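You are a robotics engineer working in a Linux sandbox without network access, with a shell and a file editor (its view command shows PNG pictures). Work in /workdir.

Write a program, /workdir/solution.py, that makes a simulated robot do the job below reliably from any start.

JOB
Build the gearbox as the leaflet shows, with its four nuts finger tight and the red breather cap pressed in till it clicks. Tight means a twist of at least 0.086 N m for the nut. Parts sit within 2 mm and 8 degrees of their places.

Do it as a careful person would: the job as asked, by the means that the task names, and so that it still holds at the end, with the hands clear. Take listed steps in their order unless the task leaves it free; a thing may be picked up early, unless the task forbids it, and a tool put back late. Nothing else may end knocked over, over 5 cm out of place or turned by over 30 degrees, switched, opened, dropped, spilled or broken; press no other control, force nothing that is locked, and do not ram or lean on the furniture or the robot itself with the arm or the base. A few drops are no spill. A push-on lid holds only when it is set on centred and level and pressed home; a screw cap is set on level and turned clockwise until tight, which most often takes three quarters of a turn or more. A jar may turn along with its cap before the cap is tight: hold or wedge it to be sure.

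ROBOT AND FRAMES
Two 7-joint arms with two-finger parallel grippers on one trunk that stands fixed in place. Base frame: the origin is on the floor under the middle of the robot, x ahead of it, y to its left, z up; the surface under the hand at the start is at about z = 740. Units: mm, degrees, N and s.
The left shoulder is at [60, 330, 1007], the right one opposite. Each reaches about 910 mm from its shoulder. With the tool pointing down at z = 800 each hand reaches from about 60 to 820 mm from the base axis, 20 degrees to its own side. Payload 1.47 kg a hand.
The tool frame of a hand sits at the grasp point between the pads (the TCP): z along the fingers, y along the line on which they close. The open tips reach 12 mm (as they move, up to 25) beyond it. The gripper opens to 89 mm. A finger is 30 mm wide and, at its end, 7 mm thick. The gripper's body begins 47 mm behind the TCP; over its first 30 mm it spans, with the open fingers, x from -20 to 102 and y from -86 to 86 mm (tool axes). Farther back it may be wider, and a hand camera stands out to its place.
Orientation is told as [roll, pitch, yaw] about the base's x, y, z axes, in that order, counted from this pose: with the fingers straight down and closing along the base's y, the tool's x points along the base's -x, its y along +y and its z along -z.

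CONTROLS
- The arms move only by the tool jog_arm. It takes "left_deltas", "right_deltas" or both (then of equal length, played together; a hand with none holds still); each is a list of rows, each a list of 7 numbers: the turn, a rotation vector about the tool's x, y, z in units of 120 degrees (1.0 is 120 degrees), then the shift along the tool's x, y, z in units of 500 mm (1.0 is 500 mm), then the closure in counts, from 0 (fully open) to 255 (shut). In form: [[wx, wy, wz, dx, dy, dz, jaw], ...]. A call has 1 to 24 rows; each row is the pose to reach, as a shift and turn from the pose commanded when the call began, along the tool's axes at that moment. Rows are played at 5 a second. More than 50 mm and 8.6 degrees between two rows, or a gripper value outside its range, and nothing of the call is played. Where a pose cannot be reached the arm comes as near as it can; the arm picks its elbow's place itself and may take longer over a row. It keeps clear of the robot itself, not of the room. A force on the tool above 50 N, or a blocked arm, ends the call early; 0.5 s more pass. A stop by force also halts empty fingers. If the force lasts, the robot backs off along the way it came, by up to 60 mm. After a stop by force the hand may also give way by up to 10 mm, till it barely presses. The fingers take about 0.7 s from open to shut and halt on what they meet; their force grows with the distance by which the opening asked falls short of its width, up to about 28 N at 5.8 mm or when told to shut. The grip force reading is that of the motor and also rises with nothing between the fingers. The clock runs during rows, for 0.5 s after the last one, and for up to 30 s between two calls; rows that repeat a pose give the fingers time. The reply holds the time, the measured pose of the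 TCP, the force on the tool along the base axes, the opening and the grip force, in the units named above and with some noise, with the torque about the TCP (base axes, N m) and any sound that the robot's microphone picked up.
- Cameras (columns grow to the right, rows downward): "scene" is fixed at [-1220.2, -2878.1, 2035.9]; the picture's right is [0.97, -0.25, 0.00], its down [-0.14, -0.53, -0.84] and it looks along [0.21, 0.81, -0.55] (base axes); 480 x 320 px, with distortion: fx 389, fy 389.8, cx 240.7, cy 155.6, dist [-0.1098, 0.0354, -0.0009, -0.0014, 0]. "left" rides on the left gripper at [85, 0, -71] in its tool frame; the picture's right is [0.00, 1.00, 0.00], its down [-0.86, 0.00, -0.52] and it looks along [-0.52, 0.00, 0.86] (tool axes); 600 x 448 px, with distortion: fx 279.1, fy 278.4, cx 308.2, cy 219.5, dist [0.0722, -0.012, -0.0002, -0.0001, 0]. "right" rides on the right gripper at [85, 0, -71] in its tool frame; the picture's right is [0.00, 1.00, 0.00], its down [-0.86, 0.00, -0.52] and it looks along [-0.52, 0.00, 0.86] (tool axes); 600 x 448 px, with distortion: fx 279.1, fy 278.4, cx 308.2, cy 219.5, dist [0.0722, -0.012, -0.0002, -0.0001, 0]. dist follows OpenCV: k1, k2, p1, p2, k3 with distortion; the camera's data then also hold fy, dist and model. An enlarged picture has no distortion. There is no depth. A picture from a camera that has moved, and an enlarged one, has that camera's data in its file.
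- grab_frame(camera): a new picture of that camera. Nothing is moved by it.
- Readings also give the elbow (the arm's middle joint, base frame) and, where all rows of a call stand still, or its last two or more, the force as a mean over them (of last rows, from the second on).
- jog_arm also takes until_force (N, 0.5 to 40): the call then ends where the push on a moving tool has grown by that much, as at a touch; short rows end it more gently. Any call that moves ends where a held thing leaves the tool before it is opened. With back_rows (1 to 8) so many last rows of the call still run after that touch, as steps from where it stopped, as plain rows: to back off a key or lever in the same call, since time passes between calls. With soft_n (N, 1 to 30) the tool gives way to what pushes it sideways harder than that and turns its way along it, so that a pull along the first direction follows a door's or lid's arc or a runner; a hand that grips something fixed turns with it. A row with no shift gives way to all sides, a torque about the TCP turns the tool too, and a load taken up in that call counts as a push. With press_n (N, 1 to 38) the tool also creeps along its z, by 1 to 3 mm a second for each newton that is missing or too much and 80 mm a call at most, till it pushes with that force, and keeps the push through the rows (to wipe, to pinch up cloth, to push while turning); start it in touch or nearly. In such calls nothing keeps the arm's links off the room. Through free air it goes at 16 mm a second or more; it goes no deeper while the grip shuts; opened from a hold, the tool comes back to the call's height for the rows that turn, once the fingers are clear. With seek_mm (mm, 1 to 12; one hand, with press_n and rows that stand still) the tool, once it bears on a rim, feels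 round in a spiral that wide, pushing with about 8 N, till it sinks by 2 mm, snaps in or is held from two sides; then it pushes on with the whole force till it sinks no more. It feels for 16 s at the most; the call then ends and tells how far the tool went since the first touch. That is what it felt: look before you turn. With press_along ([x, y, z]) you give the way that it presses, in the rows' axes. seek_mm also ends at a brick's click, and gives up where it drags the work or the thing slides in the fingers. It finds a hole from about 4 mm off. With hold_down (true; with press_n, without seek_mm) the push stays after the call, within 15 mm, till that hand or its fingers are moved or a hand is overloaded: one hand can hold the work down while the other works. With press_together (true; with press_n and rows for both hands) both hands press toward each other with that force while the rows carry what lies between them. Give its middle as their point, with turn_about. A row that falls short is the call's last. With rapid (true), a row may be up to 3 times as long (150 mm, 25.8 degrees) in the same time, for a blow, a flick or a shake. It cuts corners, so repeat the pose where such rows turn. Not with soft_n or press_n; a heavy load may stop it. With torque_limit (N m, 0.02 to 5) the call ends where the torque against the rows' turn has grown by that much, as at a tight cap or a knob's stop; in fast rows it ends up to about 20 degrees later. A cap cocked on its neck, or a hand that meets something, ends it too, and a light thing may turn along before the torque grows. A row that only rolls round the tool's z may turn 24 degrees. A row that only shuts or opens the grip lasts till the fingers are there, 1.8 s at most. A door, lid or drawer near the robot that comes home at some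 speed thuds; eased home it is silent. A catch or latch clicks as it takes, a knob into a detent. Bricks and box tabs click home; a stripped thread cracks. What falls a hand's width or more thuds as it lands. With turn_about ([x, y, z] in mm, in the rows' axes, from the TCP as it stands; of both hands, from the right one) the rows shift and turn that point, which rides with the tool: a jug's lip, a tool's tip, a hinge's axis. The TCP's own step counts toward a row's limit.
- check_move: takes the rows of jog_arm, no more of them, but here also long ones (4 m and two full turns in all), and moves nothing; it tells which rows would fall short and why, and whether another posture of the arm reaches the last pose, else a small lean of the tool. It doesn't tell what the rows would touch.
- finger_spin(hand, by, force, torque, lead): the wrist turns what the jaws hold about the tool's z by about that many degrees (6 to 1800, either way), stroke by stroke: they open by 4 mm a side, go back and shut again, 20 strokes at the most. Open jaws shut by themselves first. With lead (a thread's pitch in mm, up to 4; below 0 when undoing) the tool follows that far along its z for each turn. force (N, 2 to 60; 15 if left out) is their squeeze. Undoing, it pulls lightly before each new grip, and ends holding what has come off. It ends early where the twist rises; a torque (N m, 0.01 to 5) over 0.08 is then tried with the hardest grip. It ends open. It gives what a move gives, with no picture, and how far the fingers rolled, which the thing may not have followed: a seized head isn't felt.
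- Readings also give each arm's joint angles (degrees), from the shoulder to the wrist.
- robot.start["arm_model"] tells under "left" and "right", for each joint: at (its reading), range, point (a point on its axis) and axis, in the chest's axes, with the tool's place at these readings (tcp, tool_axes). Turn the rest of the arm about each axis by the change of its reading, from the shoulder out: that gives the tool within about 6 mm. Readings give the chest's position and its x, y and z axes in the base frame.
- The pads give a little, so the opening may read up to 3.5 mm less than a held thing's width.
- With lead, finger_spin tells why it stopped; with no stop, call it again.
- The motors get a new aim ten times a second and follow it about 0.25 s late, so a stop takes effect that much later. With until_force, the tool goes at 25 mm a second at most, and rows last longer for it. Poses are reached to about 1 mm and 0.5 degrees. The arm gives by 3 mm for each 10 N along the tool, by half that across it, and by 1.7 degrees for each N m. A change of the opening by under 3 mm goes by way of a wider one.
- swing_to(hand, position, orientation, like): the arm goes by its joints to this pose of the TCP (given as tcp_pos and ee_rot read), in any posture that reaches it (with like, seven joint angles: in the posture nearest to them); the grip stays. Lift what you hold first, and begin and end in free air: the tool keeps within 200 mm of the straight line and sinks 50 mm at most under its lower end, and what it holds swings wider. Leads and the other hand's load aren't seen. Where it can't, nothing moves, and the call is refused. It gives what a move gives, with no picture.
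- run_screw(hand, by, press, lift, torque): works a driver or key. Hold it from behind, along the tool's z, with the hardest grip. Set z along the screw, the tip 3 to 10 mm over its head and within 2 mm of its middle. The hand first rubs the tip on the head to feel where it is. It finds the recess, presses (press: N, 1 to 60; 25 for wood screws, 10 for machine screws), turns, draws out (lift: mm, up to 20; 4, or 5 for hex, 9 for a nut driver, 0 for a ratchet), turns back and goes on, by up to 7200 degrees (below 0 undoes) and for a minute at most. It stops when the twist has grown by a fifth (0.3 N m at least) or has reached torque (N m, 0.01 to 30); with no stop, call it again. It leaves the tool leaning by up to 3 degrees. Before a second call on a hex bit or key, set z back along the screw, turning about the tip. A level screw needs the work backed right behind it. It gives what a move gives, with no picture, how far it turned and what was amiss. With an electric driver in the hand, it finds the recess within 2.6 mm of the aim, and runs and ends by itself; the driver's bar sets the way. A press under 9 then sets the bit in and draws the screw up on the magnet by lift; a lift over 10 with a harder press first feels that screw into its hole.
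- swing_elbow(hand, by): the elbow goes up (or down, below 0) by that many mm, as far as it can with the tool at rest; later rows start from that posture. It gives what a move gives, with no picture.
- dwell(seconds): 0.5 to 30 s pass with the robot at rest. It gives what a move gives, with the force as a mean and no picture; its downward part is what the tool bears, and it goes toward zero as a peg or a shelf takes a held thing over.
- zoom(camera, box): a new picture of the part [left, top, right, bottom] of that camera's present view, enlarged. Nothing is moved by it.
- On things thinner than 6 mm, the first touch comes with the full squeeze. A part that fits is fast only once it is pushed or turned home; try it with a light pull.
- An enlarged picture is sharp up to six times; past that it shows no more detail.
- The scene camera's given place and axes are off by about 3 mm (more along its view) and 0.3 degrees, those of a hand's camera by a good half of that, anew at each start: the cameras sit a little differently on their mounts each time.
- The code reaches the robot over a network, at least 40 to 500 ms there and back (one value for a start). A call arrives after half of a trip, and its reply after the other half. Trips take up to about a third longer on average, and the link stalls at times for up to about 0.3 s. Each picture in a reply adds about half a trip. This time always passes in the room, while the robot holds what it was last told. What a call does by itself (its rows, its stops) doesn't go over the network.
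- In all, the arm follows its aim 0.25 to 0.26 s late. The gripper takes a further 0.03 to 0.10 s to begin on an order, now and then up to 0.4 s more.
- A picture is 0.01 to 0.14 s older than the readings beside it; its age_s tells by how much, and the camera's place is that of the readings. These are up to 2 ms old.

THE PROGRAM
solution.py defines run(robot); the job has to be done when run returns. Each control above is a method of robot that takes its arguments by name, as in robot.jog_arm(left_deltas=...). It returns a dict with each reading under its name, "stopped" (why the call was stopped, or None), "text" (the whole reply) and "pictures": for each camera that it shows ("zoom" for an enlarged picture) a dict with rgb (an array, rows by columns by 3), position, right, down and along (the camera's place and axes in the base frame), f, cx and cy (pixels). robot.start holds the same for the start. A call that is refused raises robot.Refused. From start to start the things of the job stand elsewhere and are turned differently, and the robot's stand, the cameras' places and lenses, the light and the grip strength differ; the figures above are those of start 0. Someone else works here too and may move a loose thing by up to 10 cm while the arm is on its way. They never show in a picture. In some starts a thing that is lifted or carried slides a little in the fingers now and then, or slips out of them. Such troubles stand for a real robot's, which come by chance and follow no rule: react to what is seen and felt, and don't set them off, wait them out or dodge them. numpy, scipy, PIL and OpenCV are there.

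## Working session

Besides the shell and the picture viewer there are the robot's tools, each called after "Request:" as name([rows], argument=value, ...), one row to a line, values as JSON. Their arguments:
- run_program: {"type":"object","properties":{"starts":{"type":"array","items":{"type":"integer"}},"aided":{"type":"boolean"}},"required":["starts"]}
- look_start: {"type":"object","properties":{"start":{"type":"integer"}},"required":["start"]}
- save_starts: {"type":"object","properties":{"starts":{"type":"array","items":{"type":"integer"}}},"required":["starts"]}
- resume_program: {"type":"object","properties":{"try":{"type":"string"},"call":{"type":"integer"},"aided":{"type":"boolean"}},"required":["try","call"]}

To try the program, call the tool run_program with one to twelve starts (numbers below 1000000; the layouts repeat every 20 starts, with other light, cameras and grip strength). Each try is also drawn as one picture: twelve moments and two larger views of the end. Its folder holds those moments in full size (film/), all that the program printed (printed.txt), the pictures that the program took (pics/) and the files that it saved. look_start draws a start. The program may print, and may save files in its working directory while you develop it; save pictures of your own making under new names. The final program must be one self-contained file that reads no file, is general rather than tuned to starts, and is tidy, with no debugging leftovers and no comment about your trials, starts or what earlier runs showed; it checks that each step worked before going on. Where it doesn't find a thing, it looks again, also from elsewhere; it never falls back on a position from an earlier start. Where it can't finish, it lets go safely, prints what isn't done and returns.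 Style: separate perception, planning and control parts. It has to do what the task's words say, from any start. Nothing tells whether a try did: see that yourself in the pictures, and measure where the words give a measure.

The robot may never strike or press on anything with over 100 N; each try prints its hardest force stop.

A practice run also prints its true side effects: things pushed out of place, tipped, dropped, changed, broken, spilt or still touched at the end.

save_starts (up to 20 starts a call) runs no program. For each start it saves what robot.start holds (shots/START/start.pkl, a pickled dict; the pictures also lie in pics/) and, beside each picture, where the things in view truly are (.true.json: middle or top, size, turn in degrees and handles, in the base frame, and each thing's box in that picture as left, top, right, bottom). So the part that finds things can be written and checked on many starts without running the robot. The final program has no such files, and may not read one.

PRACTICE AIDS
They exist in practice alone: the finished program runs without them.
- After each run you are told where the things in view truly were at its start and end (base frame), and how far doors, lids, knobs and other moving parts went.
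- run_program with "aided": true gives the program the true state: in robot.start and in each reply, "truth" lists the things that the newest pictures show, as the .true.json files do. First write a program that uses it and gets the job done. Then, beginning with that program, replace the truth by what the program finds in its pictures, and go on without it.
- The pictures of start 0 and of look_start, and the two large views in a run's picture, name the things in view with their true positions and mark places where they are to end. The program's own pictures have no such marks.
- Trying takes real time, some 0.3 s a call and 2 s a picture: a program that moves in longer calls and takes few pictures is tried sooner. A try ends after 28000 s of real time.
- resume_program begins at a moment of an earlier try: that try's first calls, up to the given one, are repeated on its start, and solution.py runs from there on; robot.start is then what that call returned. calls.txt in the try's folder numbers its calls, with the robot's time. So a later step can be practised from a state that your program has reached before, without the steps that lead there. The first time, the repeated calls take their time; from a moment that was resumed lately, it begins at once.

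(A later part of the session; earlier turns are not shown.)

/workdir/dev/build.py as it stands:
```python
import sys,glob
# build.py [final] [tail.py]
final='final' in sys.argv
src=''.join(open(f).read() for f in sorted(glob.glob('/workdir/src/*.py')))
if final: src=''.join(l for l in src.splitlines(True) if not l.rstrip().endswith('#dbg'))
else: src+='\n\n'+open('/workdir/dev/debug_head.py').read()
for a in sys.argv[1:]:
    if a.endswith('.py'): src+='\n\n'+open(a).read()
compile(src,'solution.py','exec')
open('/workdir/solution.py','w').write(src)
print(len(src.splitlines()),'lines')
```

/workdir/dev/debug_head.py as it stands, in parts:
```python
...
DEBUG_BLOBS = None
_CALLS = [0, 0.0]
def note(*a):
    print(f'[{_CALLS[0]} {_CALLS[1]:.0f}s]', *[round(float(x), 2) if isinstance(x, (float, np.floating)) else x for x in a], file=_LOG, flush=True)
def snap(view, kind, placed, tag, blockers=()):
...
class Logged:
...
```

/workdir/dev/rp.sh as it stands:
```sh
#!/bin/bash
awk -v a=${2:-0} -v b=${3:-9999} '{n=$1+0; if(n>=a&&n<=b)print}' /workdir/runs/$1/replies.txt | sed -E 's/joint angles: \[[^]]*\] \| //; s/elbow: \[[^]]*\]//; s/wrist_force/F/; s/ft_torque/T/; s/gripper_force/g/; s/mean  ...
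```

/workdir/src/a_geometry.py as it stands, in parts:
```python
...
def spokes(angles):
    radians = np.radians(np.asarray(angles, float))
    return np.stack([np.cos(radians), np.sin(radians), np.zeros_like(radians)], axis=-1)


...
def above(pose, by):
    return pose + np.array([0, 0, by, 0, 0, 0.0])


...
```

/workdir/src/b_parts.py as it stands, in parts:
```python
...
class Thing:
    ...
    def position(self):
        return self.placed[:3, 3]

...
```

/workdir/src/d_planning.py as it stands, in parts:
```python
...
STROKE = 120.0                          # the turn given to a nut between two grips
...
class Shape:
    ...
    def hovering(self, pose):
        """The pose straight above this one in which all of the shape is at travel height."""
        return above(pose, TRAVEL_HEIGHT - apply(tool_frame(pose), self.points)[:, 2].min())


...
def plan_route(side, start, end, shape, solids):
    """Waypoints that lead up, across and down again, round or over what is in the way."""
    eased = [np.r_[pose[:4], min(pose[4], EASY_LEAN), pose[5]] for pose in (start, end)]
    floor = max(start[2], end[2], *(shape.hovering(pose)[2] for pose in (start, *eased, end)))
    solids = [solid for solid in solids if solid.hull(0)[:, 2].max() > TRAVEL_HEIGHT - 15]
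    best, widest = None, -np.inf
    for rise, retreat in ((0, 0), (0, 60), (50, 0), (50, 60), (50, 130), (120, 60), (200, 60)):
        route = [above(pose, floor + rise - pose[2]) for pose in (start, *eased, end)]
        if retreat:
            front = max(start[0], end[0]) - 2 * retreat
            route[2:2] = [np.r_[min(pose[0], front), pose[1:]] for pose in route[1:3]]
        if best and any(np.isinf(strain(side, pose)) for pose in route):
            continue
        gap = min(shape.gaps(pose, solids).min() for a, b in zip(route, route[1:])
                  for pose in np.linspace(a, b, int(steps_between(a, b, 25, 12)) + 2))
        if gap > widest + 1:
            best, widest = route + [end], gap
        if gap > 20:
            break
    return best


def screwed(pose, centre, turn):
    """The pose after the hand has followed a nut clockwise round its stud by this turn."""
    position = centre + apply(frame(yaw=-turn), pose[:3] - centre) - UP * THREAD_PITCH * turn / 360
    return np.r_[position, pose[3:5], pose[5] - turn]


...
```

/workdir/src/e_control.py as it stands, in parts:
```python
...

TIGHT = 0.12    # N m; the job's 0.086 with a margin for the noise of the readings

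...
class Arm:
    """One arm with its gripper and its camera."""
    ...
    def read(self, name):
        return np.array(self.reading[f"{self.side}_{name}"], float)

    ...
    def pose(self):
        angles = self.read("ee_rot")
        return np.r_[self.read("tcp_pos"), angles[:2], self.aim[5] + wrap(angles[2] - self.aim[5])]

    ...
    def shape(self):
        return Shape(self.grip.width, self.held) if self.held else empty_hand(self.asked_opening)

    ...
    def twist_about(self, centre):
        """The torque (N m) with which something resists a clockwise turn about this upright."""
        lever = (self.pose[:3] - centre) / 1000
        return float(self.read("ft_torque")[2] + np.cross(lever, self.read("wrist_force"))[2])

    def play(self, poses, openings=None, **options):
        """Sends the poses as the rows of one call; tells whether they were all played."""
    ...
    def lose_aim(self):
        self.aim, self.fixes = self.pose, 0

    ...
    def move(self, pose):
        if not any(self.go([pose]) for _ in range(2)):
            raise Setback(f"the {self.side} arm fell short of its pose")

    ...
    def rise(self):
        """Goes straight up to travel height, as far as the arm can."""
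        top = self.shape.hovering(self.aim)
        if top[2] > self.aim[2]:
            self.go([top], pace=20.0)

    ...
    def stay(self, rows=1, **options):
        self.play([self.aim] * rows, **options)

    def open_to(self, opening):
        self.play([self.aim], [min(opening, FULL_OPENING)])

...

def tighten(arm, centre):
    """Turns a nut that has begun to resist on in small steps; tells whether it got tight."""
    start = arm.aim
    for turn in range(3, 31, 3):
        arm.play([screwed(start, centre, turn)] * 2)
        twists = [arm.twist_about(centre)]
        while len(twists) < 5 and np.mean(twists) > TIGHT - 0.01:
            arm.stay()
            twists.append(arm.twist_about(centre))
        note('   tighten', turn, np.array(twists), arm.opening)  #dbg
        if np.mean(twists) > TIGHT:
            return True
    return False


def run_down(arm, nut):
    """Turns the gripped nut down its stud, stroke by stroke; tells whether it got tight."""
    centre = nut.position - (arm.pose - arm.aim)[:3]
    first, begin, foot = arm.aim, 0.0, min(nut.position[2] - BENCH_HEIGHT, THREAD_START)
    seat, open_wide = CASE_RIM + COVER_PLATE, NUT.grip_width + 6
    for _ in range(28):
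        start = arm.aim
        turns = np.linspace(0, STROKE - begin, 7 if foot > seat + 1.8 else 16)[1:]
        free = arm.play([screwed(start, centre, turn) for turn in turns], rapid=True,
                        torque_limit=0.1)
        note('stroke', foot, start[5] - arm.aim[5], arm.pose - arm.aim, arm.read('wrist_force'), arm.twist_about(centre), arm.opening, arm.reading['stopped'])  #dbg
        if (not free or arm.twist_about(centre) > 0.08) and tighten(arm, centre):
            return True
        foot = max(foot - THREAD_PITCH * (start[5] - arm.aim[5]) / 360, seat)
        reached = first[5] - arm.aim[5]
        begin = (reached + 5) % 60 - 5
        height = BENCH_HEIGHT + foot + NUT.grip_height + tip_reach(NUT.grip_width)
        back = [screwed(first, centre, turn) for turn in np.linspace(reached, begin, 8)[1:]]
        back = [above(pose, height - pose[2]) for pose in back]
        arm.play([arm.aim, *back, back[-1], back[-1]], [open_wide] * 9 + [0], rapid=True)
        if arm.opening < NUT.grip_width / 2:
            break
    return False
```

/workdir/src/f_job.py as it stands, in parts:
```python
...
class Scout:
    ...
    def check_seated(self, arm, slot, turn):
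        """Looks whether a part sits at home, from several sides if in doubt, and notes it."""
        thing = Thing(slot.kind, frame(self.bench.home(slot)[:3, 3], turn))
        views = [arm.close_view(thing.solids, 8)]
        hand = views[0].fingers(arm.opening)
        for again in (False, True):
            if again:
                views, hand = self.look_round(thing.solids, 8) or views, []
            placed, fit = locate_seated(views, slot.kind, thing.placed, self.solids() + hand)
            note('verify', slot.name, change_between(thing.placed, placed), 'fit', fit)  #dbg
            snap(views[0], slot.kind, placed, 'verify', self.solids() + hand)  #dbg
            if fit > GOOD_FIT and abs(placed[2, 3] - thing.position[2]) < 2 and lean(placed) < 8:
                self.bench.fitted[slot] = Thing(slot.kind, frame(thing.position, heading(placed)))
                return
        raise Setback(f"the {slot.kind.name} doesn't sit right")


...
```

```bash
cd /workdir && dev/rp.sh 013_start44 536 552 420; tail -12 runs/013_start44/log.txt | cut -c1-220; grep -n "press_n" runs/013*/replies.txt | cut -c1-700
```

```text
536 jog_arm {'right': (10, 255), 'rapid': True} clock: 1210.5 p: [530.2, 125.4, 833.1] r: [-0.4, 0.4, -70.3] F: [-2.8, -0.8, -0.1] mF: [-1.54, -1.09, 0.25] T: [0.01, 0.07, -0.01] width: 13.4 g: 27.9  right joints allow a turn about the tool's z of: [250.0, -130.0]
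537 jog_arm {'right': (15, 255), 'rapid': True, 'torque_limit': 0.1} clock: 1214.6 p: [540.9, 116.7, 832.3] r: [0.5, 0.2, 170.2] F: [0.4, -1.5, 0.5] T: [-0.04, 0.0, -0.04] width: 13.1 g: 28.2  right joints allow a turn about the tool's z of: [140.0, -250.0] stopped in row 15 (right hand): the torque grew by the amount asked; the commanded pose is now the measured one
538 jog_arm {'right': (2, 255)} clock: 1216.6 p: [540.8, 116.2, 832.3] r: [0.4, 0.2, 167.4] F: [2.7, 0.6, 1.7] T: [-0.01, 0.02, 0.06] width: 12.8 g: 28.2  right joints allow a turn about the tool's z of: [130.0, -250.0]
539 jog_arm {'right': (2, 255)} clock: 1217.9 p: [540.7, 115.8, 832.8] r: [0.3, 0.3, 164.7] F: [1.0, -1.0, 3.0] T: [0.02, -0.02, 0.09] width: 12.8 g: 28.4  right joints allow a turn about the tool's z of: [130.0, -250.0]
540 jog_arm {'right': (2, 255)} clock: 1219.1 p: [540.6, 115.3, 832.7] r: [0.3, 0.3, 161.6] F: [1.1, -0.4, 2.7] T: [-0.01, -0.03, 0.1] width: 12.8 g: 28.0  right joints allow a turn about the tool's z of: [130.0, -260.0]
541 jog_arm {'right': (2, 255)} clock: 1220.4 p: [540.4, 115.1, 832.5] r: [0.2, 0.3, 158.5] F: [0.4, 0.1, 2.8] T: [-0.02, 0.02, 0.12] width: 12.8 g: 27.7  right joints allow a turn about the tool's z of: [120.0, -260.0]
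542 jog_arm {'right': (1, 255)} clock: 1221.4 p: [540.4, 115.1, 832.5] r: [0.2, 0.2, 158.4] F: [0.4, 1.4, 2.6] mF: [-0.06, 0.98, 2.92] T: [0.04, 0.02, 0.05] width: 12.8 g: 27.7  right joints allow a turn about the tool's z of: [120.0, -260.0]
543 jog_arm {'right': (2, 255)} clock: 1222.7 p: [540.4, 114.7, 832.5] r: [0.3, 0.2, 155.7] F: [-0.6, 0.4, 0.4] T: [0.07, 0.04, 0.11] width: 12.8 g: 28.2  right joints allow a turn about the tool's z of: [120.0, -260.0]
544 jog_arm {'right': (1, 255)} clock: 1223.7 p: [540.3, 114.7, 832.5] r: [0.2, 0.2, 155.6] F: [-0.2, -0.2, 1.3] mF: [-0.25, -0.18, 0.43] T: [-0.05, -0.02, 0.05] width: 12.8 g: 28.2  right joints allow a turn about the tool's z of: [120.0, -260.0]
545 jog_arm {'right': (2, 255)} clock: 1225.0 p: [540.2, 114.3, 832.6] r: [0.1, 0.3, 152.7] F: [2.0, 0.9, 1.5] T: [-0.04, -0.01, 0.15] width: 12.8 g: 28.2  right joints allow a turn about the tool's z of: [120.0, -270.0]
546 jog_arm {'right': (1, 255)} clock: 1226.0 p: [540.2, 114.3, 832.6] r: [0.2, 0.3, 152.6] F: [1.4, -1.2, 3.6] mF: [2.66, -0.57, 2.03] T: [-0.01, -0.07, 0.05] width: 12.8 g: 27.4  right joints allow a turn about the tool's z of: [120.0, -270.0]
547 jog_arm {'right': (2, 255)} clock: 1227.2 p: [539.9, 114.0, 832.6] r: [0.1, 0.4, 149.8] F: [4.0, 0.4, 1.7] T: [0.05, -0.02, 0.15] width: 13.6 g: 27.9  right joints allow a turn about the tool's z of: [120.0, -270.0]
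548 jog_arm {'right': (1, 255)} clock: 1228.3 p: [539.9, 114.0, 832.5] r: [0.1, 0.4, 149.7] F: [2.5, 0.5, 1.5] mF: [2.55, -0.76, 2.28] T: [0.03, -0.04, 0.08] width: 13.3 g: 27.8  right joints allow a turn about the tool's z of: [120.0, -270.0]
549 jog_arm {'right': (1, 255)} clock: 1229.3 p: [539.8, 114.0, 832.5] r: [0.1, 0.4, 149.7] F: [1.4, -0.8, 2.3] mF: [2.66, -0.14, 2.37] T: [-0.03, -0.01, 0.09] width: 13.3 g: 27.9  right joints allow a turn about the tool's z of: [120.0, -270.0]
550 jog_arm {'right': (1, 255)} clock: 1230.4 p: [539.8, 114.0, 832.5] r: [0.1, 0.4, 149.7] F: [2.0, -0.1, 2.4] mF: [2.6, -0.35, 2.12] T: [-0.02, -0.03, 0.11] width: 13.3 g: 27.9  right joints allow a turn about the tool's z of: [120.0, -270.0]
551 jog_arm {'right': (1, 255)} clock: 1231.4 p: [539.8, 114.0, 832.5] r: [0.1, 0.4, 149.7] F: [2.0, -0.5, 2.8] mF: [2.75, -0.44, 2.59] T: [-0.01, -0.03, 0.16] width: 13.3 g: 28.2  right joints allow a turn about the tool's z of: [120.0, -270.0]
552 jog_arm {'right': (1, 205)} clock: 1233.1 p: [539.1, 115.0, 832.3] r: [0.5, 0.1, 149.5] F: [0.2, 0.4, -0.3] mF: [0.95, -0.73, 1.01] T: [0.01, 0.0, 0.01] width: 17.2 g: 0.0  right joints allow a turn about the tool's z of: [120.0, -270.0]
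[686 1568s] carry [532.    35.39 833.94  -0.     0.    50.12] 56.44
[687 1572s] move left [532.    35.39 888.73  -0.     0.    50.12] miss [ 0.6  -1.79  0.87  0.   -0.2  -0.12]
[688 1572s] track cover [-0.55 -0.18 -0.08] 0.92
[688 1572s]    studs [-0.05  0.24  0.02] 1.0
[690 1576s]    held [-0.01 -0.01  0.02 -0.02 -0.01 -0.04] 0.88 [-0.21 -0.    0.22 -0.08 -0.04 -0.18] 0.88
[691 1578s] move left [530.53  34.1  845.83  -0.26   0.13  50.14] miss [ 0.07 -0.8  -0.33 -0.14 -0.03 -0.24]
[692 1580s] insert [ 0.37  0.   -0.33 -0.14 -0.03 -0.24] [ 0.  -0.2 -0.1] False
[693 1583s] press 12 [531.18  35.41 796.87] [-5.   4.6 10.6] 1
[695 1587s] SHORT left [530.2   34.3  877.23  -0.3    0.    50.  ] [ 0.7   1.1  -6.53 -0.1   0.1  -0.1 ]
[696 1587s] verify breather cap [ 0.01  0.06  0.56  0.18  0.14 -0.87] fit 0.99
[698 1591s] move left [530.9   35.4  877.23  -0.4    0.1   49.9 ] miss [-0.6  -0.9  -0.43  0.    0.    0.  ]
[699 1594s] move left [480.   34.5 980.    0.    0.   49.9] miss [ 1.2 -1.9  0.6  0.1 -0.2  0.1]
runs/013_start40/replies.txt:862:862 jog_arm {'left_deltas': (8, 255), 'press_n': 12} clock: 1778.8 | tcp_pos: [581.1, 36.2, 833.9] | ee_rot: [0.1, 0.0, 130.2] | wrist_force: [-6.2, 2.4, 12.9] | mean force: [-5.68, 2.46, 10.34] | ft_torque: [0.11, 0.17, -0.02] | width: 16.0 | gripper_force: 26.8 | joint angles: [16.1, 33.8, 16.1, 94.1, -10.9, 53.7, -13.7] | elbow: [254.6, 258.7, 1221.2] | left joints allow a turn about the tool's z of: [180.0, -220.0] | heard: snap
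runs/013_start44/replies.txt:693:693 jog_arm {'left_deltas': (8, 255), 'press_n': 12} clock: 1582.8 | tcp_pos: [530.2, 34.3, 833.9] | ee_rot: [-0.3, 0.0, 50.0] | wrist_force: [-5.0, 4.6, 10.6] | mean force: [-5.05, 3.62, 10.37] | ft_torque: [0.11, 0.16, 0.03] | width: 16.0 | gripper_force: 28.0 | joint angles: [2.6, 29.2, 33.3, 106.1, -20.3, 50.3, -84.4] | elbow: [240.2, 295.4, 1244.6] | left joints allow a turn about the tool's z of: [110.0, -310.0] | heard: snap
runs/013_start57/replies.txt:937:937 jog_arm {'left_deltas': (8, 255), 'press_n': 12} clock: 1950.6 | tcp_pos: [630.0, 85.2, 833.8] | ee_rot: [-0.1, 0.1, 129.8] | wrist_force: [-4.0, 3.4, 11.7] | mean force: [-2.75, 2.72, 9.87] | ft_torque: [0.09, 0.12, -0.04] | width: 16.1 | gripper_force: 27.6 | joint angles: [6.1, 39.1, 22.4, 87.1, -16.7, 57.1, -17.1] | elbow: [279.4, 286.6, 1204.9] | left joints allow a turn about the tool's z of: [180.0, -220.0] | heard: snap
```

```bash
cd /workdir && dev/rp.sh 013_start44 693 695 300; ls runs/013_start44/state_*; ls dev; cat dev/t_nut*.py 2>/dev/null | head -60; grep -n "^53[5-9]" runs/013_start44/calls.txt | cut -c1-150; head -5 runs/013_start44/calls.txt | cut -c1-200
```

```text
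693 jog_arm {'left': (8, 255), 'press_n': 12} clock: 1582.8 p: [530.2, 34.3, 833.9] r: [-0.3, 0.0, 50.0] F: [-5.0, 4.6, 10.6] mF: [-5.05, 3.62, 10.37] T: [0.11, 0.16, 0.03] width: 16.0 g: 28.0  left joints allow a turn about the tool's z of: [110.0, -310.0] heard: snap
694 jog_arm {'left': (1, 198)} clock: 1584.5 p: [530.1, 34.4, 833.9] r: [-0.4, 0.1, 49.9] F: [0.0, 0.7, 0.2] mF: [0.2, 0.19, -0.08] T: [-0.02, 0.0, 0.05] width: 19.8 g: 0.0  left joints allow a turn about the tool's z of: [110.0, -280.0]
695 jog_arm {'left': (7, 198)} clock: 1586.8 p: [530.9, 35.4, 870.7] r: [-0.4, 0.1, 49.9] F: [0.4, 0.8, 0.7] mF: [0.16, -0.02, -0.18] T: [0.01, 0.01, 0.01] width: 19.8 g: 0.0  left joints allow a turn about the tool's z of: [110.0, -280.0]
runs/013_start44/state_104.pkl
runs/013_start44/state_126.pkl
runs/013_start44/state_131.pkl
runs/013_start44/state_187.pkl
runs/013_start44/state_210.pkl
runs/013_start44/state_226.pkl
runs/013_start44/state_242.pkl
runs/013_start44/state_258.pkl
runs/013_start44/state_280.pkl
runs/013_start44/state_302.pkl
runs/013_start44/state_324.pkl
runs/013_start44/state_343.pkl
runs/013_start44/state_365.pkl
runs/013_start44/state_385.pkl
runs/013_start44/state_422.pkl
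runs/013_start44/state_489.pkl
runs/013_start44/state_554.pkl
runs/013_start44/state_615.pkl
runs/013_start44/state_677.pkl
runs/013_start44/state_82.pkl
base0.py
build.py
cal0.py
debug_head.py
droplib.py
facts.py
lg.sh
lib.py
m2.py
m3.py
m4.py
m5.py
m6.py
meas0.py
meas1.py
montage.py
montage2.py
rp.sh
runlib.py
stats.py
sv.py
t_drop.py
t_head.py
t_nut.py
t_reach.py
t_survey.py
test_fallen.py
test_false.py
test_fine.py
test_hold.py
test_levels.py
test_plan.py
test_rescue.py
test_survey.py
tile.py
def run(robot):
    robot = Logged(robot)
    robot.start = dict(robot.start, pictures={'right': robot.grab_frame(camera='right')['pictures']['right']})
    arm = Arm(robot, 'right'); arm.asked_opening = 0
    a, b = np.array([519.4, -23.7, 0]), np.array([511.4, -16.8, 0])
    start = arm.aim.copy(); start[:5] = [519.4, -23.7, 833.9, 0, 0]
    centre = start[:3] - 7 * spokes(-70)
    note(centre, start)
    turn = 0
    for step in [8] * 14 + [4] * 42:
        turn += step
        arm.play([screwed(start, centre, turn)] * 2)
        print(turn + 2040, round(arm.twist_about(centre), 2), arm.opening, arm.pose[2], end=' | ')
        if arm.twist_about(centre) > 0.2: break
    arm.open_to(18); arm.rise()
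535:535 1206.8 s jog_arm
536:536 1210.5 s jog_arm
537:537 1214.6 s jog_arm
538:538 1216.6 s jog_arm
539:539 1217.9 s jog_arm
1 0.9 s jog_arm
2 2.0 s jog_arm
3 5.0 s swing_to
4 7.1 s swing_to
5 8.2 s jog_arm
```

```bash
cd /workdir && cat > dev/t_nut.py <<'E'
def run(robot):
    robot = Logged(robot)
    robot.start = dict(robot.start, pictures={'right': robot.grab_frame(camera='right')['pictures']['right']})
    arm = Arm(robot, 'right'); arm.asked_opening = 0
    arm.stay()
    def nut():
        t = arm.reading['truth']
        t = t if isinstance(t, list) else t.get('things', t)
        items = t if isinstance(t, list) else [dict(v, name=k) for k, v in t.items()]
        ns = [x for x in items if 'nut' in str(x.get('name'))]
        return min(ns, key=lambda x: np.linalg.norm(np.array(x['middle'][:2]) - arm.pose[:2]))
    try: print(nut())
    except Exception as e: print('ERR', e, str(arm.reading.get('truth'))[:500]); nut = lambda: {}
    start = arm.aim.copy(); start[3:5] = 0
    centre = start[:3] + 7 * spokes(start[5])
    print(centre, start)
    def tn(): return [v for k, v in nut().items() if 'turn' in k or 'yaw' in k]
    for turn in range(3, 61, 3):
        arm.play([screwed(start, centre, turn)] * 2)
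        first, t0, w0 = arm.twist_about(centre), tn(), arm.opening
        heard = arm.reading['text'].partition('heard')[2]
        still = []
        for _ in range(8):
            arm.stay(); still.append(arm.twist_about(centre))
        print(turn, round(first, 2), np.round([np.mean(still[:4]), np.mean(still[4:])], 3).tolist(), w0, arm.opening, t0, tn(), heard[:20])
    arm.open_to(18); print('open', tn()); arm.rise()
E
python3 dev/build.py dev/t_nut.py
```

```text
2390 lines
```

Request:
resume_program(try="013_start44", call=537, aided=true)

```text
start 44: the program ran to its end; ended at 1413 s after 184 calls; force stops 0; side effects: none; picture: runs/014_start44/film.png
truly, at the start (base frame, mm): ball bearing middle [346.0, -49.0, 744.0], turned -104.0 degrees; ball bearing middle [372.0, 106.0, 744.0], turned -108.0 degrees; ball bearing middle [478.0, -141.0, 744.0], turned -78.0 degrees; ball bearing middle [398.0, -67.0, 744.0], turned -15.0 degrees; ball bearing middle [413.0, -138.0, 744.0], turned -125.0 degrees; ball bearing middle [704.0, -268.0, 744.0], turned 84.0 degrees; pinion shaft middle [596.0, 171.0, 782.0], turned 166.0 degrees; short shaft middle [324.0, 237.0, 779.0], turned -92.0 degrees; long shaft middle [330.0, 402.0, 787.0], turned -92.0 degrees; large gear middle [382.0, -241.0, 750.0], turned 7.0 degrees; small gear middle [300.0, 5.0, 750.0], turned 28.0 degrees; large gear middle [518.0, -352.0, 750.0], turned 126.0 degrees; gearbox cover middle [580.0, 314.0, 763.0], turned -174.0 degrees; nut middle [652.0, -360.0, 746.0], turned -166.0 degrees; nut middle [657.0, -319.0, 746.0], turned 25.0 degrees; nut middle [466.0, -247.0, 746.0], turned -160.0 degrees
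truly, at the end (base frame, mm): ball bearing middle [500.0, 98.0, 808.0], turned -93.0 degrees; ball bearing middle [500.0, 98.0, 751.0], turned -105.0 degrees; ball bearing middle [500.0, 56.0, 750.0], turned -54.0 degrees; ball bearing middle [500.0, 56.0, 808.0], turned -124.0 degrees; ball bearing middle [500.0, 14.0, 808.0], turned -80.0 degrees; pinion shaft middle [500.0, 98.0, 789.0], turned -142.0 degrees; short shaft middle [500.0, 56.0, 781.0], turned -90.0 degrees; long shaft middle [500.0, 14.0, 789.0], turned -150.0 degrees; large gear middle [500.0, 56.0, 767.0], turned 90.0 degrees; small gear middle [500.0, 56.0, 788.0], turned 33.0 degrees; gearbox cover middle [500.0, 50.0, 789.0], turned -90.0 degrees; nut middle [467.0, -18.0, 810.0], turned -149.0 degrees; nut middle [533.0, 118.0, 810.0], turned -92.0 degrees; breather cap middle [403.0, 203.0, 751.0], turned 75.0 degrees; gear case middle [500.0, 50.0, 777.0], turned -90.0 degrees; leaflet middle [750.0, 7.0, 873.0], turned -94.0 degrees
ERR 'middle' [{'name': 'ball bearing', 'centre': [500.0, 98.0, 808.0], 'size': [30.0, 30.0, 9.0], 'yaw': -93.0, 'tilt': 0, 'foot_top_z': [804.0, 813.0]}, {'name': 'ball bearing', 'centre': [500.0, 98.0, 751.0], 'size': [30.0, 30.0, 9.0], 'yaw': -105.0, 'tilt': 0, 'foot_top_z': [746.0, 755.0]}, {'name': 'ball bearing', 'centre': [500.0, 56.0, 750.0], 'size': [30.0, 30.0, 9.0], 'yaw': -54.0, 'tilt': 0, 'foot_top_z': [746.0, 755.0]}, {'name': 'ball bearing', 'centre': [500.0, 56.0, 808.0], 'size': [30.0, 30.0, 
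[534.1  117.99 832.8 ] [ 541.   116.8  832.8    0.     0.  -189.8]
3 0.06 [0.019, 0.054] 13.4 13.4 [] [] 
6 0.06 [0.05, 0.036] 13.4 13.4 [] [] 
9 0.06 [0.042, 0.043] 13.4 13.4 [] [] 
12 0.13 [0.05, 0.043] 13.4 13.4 [] [] 
15 0.13 [0.064, 0.099] 13.4 13.4 [] [] 
18 0.12 [0.102, 0.087] 13.4 13.4 [] [] 
21 0.16 [0.092, 0.1] 13.4 13.4 [] [] 
24 0.21 [0.12, 0.141] 13.6 13.6 [] [] 
27 0.14 [0.125, 0.117] 13.6 13.6 [] [] 
30 0.17 [0.109, 0.112] 13.9 13.9 [] [] 
33 0.15 [0.106, 0.121] 13.9 13.9 [] [] 
36 0.19 [0.128, 0.115] 14.5 14.5 [] [] 
39 0.13 [0.092, 0.12] 14.5 14.5 [] [] 
42 0.13 [0.098, 0.098] 14.6 14.6 [] [] 
45 0.12 [0.092, 0.069] 14.6 14.6 [] [] 
48 0.07 [0.071, 0.043] 14.6 14.6 [] [] 
51 0.07 [0.023, 0.005] 14.6 14.6 [] [] 
54 0.02 [0.003, 0.007] 14.6 14.6 [] [] 
57 0.04 [-0.037, -0.035] 14.6 14.6 [] [] 
60 -0.01 [-0.022, -0.047] 14.6 14.6 [] [] 
open []
```

```bash
cd /workdir && sed -i "s/x\['middle'\]/x['centre']/; s/range(3, 61, 3)/range(3, 46, 3)/; s/for _ in range(8)/for _ in range(2)/; s/np.round(\[np.mean(still\[:4\]), np.mean(still\[4:\])\], 3).tolist()/round(np.mean(still), 3)/" dev/t_nut.py && python3 - <<'E'
s=open('/workdir/dev/t_nut.py').read()
s=s.replace("    arm.open_to(18); print('open', tn()); arm.rise()","""    arm.open_to(19); print('open', tn())
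    for k in range(2):
        arm.play([screwed(start, centre, t) for t in np.linspace(45, 20, 8)] , [19] * 7 + [0]); arm.stay()
        print('regrip', arm.opening, tn())
        arm.play([screwed(start, centre, t) for t in (28, 36, 45)], rapid=True)
        print('fast', round(arm.twist_about(centre), 2), arm.opening, tn(), arm.reading['text'].partition('heard')[2][:20])
        arm.open_to(19)
    p = screwed(start, centre, 22); p[:2] = centre[:2]
    arm.move(p)
    r = robot.finger_spin(hand='right', by=30, force=28, torque=0.15, lead=1.25); arm.reading = r
    print([l for l in r['text'].splitlines() if not l.startswith(('left', 'right_', 'chest', 'truth'))], tn())
    arm.lose_aim(); arm.rise()""")
open('/workdir/dev/t_nut.py','w').write(s)
E
python3 dev/build.py dev/t_nut.py
```

```text
2401 lines
```

Request:
resume_program(try="013_start44", call=537, aided=true)

```text
start 44: the program ran to its end; ended at 1299 s after 59 calls; force stops 0; side effects: none; picture: runs/015_start44/film.png
truly, at the start (base frame, mm): ball bearing middle [346.0, -49.0, 744.0], turned -104.0 degrees; ball bearing middle [372.0, 106.0, 744.0], turned -108.0 degrees; ball bearing middle [478.0, -141.0, 744.0], turned -78.0 degrees; ball bearing middle [398.0, -67.0, 744.0], turned -15.0 degrees; ball bearing middle [413.0, -138.0, 744.0], turned -125.0 degrees; ball bearing middle [704.0, -268.0, 744.0], turned 84.0 degrees; pinion shaft middle [596.0, 171.0, 782.0], turned 166.0 degrees; short shaft middle [324.0, 237.0, 779.0], turned -92.0 degrees; long shaft middle [330.0, 402.0, 787.0], turned -92.0 degrees; large gear middle [382.0, -241.0, 750.0], turned 7.0 degrees; small gear middle [300.0, 5.0, 750.0], turned 28.0 degrees; large gear middle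 [518.0, -352.0, 750.0], turned 126.0 degrees; gearbox cover middle [580.0, 314.0, 763.0], turned -174.0 degrees; nut middle [652.0, -360.0, 746.0], turned -166.0 degrees; nut middle [657.0, -319.0, 746.0], turned 25.0 degrees; nut middle [466.0, -247.0, 746.0], turned -160.0 degrees
truly, at the end (base frame, mm): ball bearing middle [500.0, 98.0, 808.0], turned -93.0 degrees; ball bearing middle [500.0, 14.0, 750.0], turned -58.0 degrees; ball bearing middle [500.0, 56.0, 808.0], turned -124.0 degrees; ball bearing middle [500.0, 14.0, 808.0], turned -80.0 degrees; pinion shaft middle [500.0, 98.0, 789.0], turned -142.0 degrees; short shaft middle [500.0, 56.0, 781.0], turned -90.0 degrees; long shaft middle [500.0, 14.0, 789.0], turned -150.0 degrees; large gear middle [500.0, 56.0, 767.0], turned 90.0 degrees; large gear middle [500.0, 14.0, 788.0], turned -152.0 degrees; gearbox cover middle [500.0, 50.0, 789.0], turned -90.0 degrees; nut middle [467.0, -18.0, 810.0], turned -149.0 degrees; nut middle [533.0, 118.0, 810.0], turned -91.0 degrees; breather cap middle [403.0, 203.0, 751.0], turned 75.0 degrees; gear case middle [500.0, 50.0, 777.0], turned -90.0 degrees; leaflet middle [750.0, 7.0, 873.0], turned -94.0 degrees; shaft block middle [327.0, 320.0, 746.0], turned -92.0 degrees
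{'name': 'nut', 'centre': [533.0, 118.0, 810.0], 'size': [15.0, 13.0, 12.0], 'yaw': -69.0, 'tilt': 0, 'foot_top_z': [804.0, 816.0]}
[534.1  117.99 832.8 ] [ 541.   116.8  832.8    0.     0.  -189.8]
3 0.06 0.008 13.4 13.4 [-72.0] [-72.0] 
6 0.0 0.03 13.4 13.4 [-75.0] [-75.0] 
9 0.15 0.062 13.4 13.4 [-77.0] [-77.0] 
12 0.15 0.064 13.4 13.4 [-80.0] [-80.0] 
15 0.13 0.079 13.4 13.4 [-82.0] [-83.0] 
18 0.07 0.102 13.4 13.4 [-84.0] [-85.0] 
21 0.18 0.11 13.5 13.0 [-87.0] [-87.0] 
24 0.2 0.149 13.5 13.5 [-88.0] [-88.0] 
27 0.13 0.097 14.0 14.0 [-89.0] [-89.0] 
30 0.13 0.12 14.0 14.0 [-89.0] [-89.0] 
33 0.15 0.11 14.4 14.4 [-89.0] [-89.0] 
36 0.16 0.075 14.4 14.4 [-90.0] [-90.0] 
39 0.1 0.104 14.7 14.7 [-90.0] [-90.0] 
42 0.15 0.025 14.7 14.7 [-90.0] [-90.0] 
45 0.09 0.072 14.7 14.7 [-90.0] [-90.0] 
open [-90.0]
regrip 12.9 [-90.0]
fast 0.11 14.6 [-90.0] 
regrip 13.1 [-90.0]
fast 0.11 15.1 [-90.0] 
['clock: 1296.4', 'fingers rolled: 1.0', 'strokes: 2', 'stopped: the twist at the wrist rose to the torque asked for'] [-91.0]
```

```bash
cd /workdir && cp -r src /tmp/src_013 && python3 - <<'E'
import re
p='src/d_planning.py'; s=open(p).read()
s=s.replace("""    floor = max(start[2], end[2], *(shape.hovering(pose)[2] for pose in (start, *eased, end)))
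""","""    floor = max(shape.hovering(pose)[2] for pose in (start, *eased, end))
""").replace("""route = [above(pose, floor + rise - pose[2]) for pose in (start, *eased, end)]""","""route = [above(pose, max(floor + rise - pose[2], 0)) for pose in (start, *eased, end)]""")
open(p,'w').write(s)
p='src/e_control.py'; s=open(p).read()
a=s.index("def tighten"); b=s.index("def run_down")
s=s[:a]+'''def tighten(arm, centre, room):
    """Turns a nut that has begun to resist on in small steps; tells whether it got tight.

    The twist is judged while the hand rests, by the mean reading of the last two steps.
    """
    start, twists = arm.aim, [0.0] * 3
    for turn in np.arange(4, min(room, 41), 4):
        arm.play([screwed(start, centre, turn)] * 2)
        for _ in range(3):
            arm.stay()
            twists.append(arm.twist_about(centre))
        note('   tighten', turn, np.mean(twists[-3:]) * 1000, arm.opening)  #dbg
        if np.mean(twists[-6:]) > TIGHT:
            return True
    return False


'''+s[b:]
s=s.replace("TIGHT = 0.12    #","TIGHT = 0.105   #")
s=s.replace("""                        torque_limit=0.1)""","""                        torque_limit=0.09)""")
s=s.replace("""        if (not free or arm.twist_about(centre) > 0.08) and tighten(arm, centre):
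""","""        if not free and tighten(arm, centre, STROKE + 10 - (first[5] - arm.aim[5])):
""")
open(p,'w').write(s)
p='src/f_job.py'; s=open(p).read()
s=s.replace("abs(placed[2, 3] - thing.position[2]) < 2 and","abs(placed[2, 3] - thing.position[2]) < 3 and")
open(p,'w').write(s)
p='dev/debug_head.py'; s=open(p).read()
s=s.replace("_CALLS = [0, 0.0]","_CALLS = [0, 0.0]\n_T0 = _time.time()").replace("{_CALLS[1]:.0f}s]'","{_CALLS[1]:.0f}s w{_time.time() - _T0:.0f} c{_time.process_time():.0f}]'")
open(p,'w').write(s)
E
cat dev/lg.sh; sed -n 1,30p dev/stats.py
python3 dev/build.py && timeout 550 python3 dev/test_plan.py 0 4 17 | tail -5
```

```text
#!/bin/bash
# lg.sh run from to : log lines
awk -v a=${2:-0} -v b=${3:-9999} '/^\[/{n=substr($1,2)+0; if(n>=a&&n<=b)print}' /workdir/runs/$1/log.txt | cut -c1-${4:-220}
import sys,glob,re,numpy as np,collections
np.set_printoptions(suppress=True,precision=2,linewidth=200)
S=collections.defaultdict(list)
num=lambda s:np.array([float(x) for x in re.findall(r'-?\d+\.?\d*',s)])
for f in sorted(sum((glob.glob(f'/workdir/runs/{a}*/log.txt') for a in sys.argv[1:]),[])):
    r=f.split('/')[-2].replace('_start',':');z=0;kind='';L=open(f).read().splitlines()
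    for i,l in enumerate(L):
        m=re.match(r'\[(\d+) \d+s\] +(.*)',l)
        if not m: continue
        at=f'{r}@{m[1]}';t=m[2]
        if t.startswith('move'): z=num(t)[2]
        if t.startswith('gripped'): kind=re.match(r'gripped ([a-z ]+)',t)[1];first=True
        if t.startswith('inspect'): S['inspect '+('far ' if z>975 else 'near ')+re.match(r'inspect ([a-z ]+)',t)[1]].append((num(t)[-1],at))
        if t.startswith(('track','heading','studs','closer')): S[re.match(r'[a-z ]+',t)[0]].append((num(t)[-1],at))
        if t.startswith('verify'):
            k=re.match(r'verify ([a-z ]+)',t)[1].split();k=k[0]+k[-1] if 'bearing' in k else ' '.join(k)
            S['verify '+k].append((num(t)[-1],at));S['verify-dz '+k].append((-abs(num(t)[-5]),at))
        if t.startswith('held'):
            n=num(t);S['held '+kind].append((max(n[6],n[13]),at))
for k in sorted(S):
    v=sorted(S[k]);print(k,len(v),'med',round(float(np.median([x for x,_ in v])),2),'low',*[f'{x}({a})' for x,a in v[:3]])
2365 lines
0 r81 r13 r20 l5 l5 l5 r13 <small l5deg,w43,18,rest0>l10 <large r10deg,w34,19,rest0>r12 l7 r37 r32 r32 l27 l41 r24 l39 l59 17 s
4 l78 r13 r19 l6 l4 l5 r12 l10 r11 l10 r36 r31 <ball  r-20deg,w42,36,rest0>r31 r22 r42 r25 l39 l59 12 s
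17 l78 l13 r22 l6 l5 l6 <large r0deg,w34,12,rest0>l12 l14 <large r15deg,w34,20,rest0>l12 l7 l38 <ball  r25deg,w42,38,rest0>l31 r33 r24 l45 r26 l39 l60 20 s
```

```bash
cd /workdir && sed -i 's/\\d+s\\\] +/\\d+s[^\\]]*\\] +/' dev/stats.py && grep -n "re.match(r'\\\\\[" dev/stats.py; grep -n "TIGHT\|torque_limit\|max(floor" solution.py; python3 dev/build.py
```

```text
8:        m=re.match(r'\[(\d+) \d+s[^\]]*\] +(.*)',l)
1325:        route = [above(pose, max(floor + rise - pose[2], 0)) for pose in (start, *eased, end)]
1569:TIGHT = 0.105   # N m; the job's 0.086 with a margin for the noise of the readings
1805:        if np.mean(twists[-6:]) > TIGHT:
1819:                        torque_limit=0.09)
2365 lines
```

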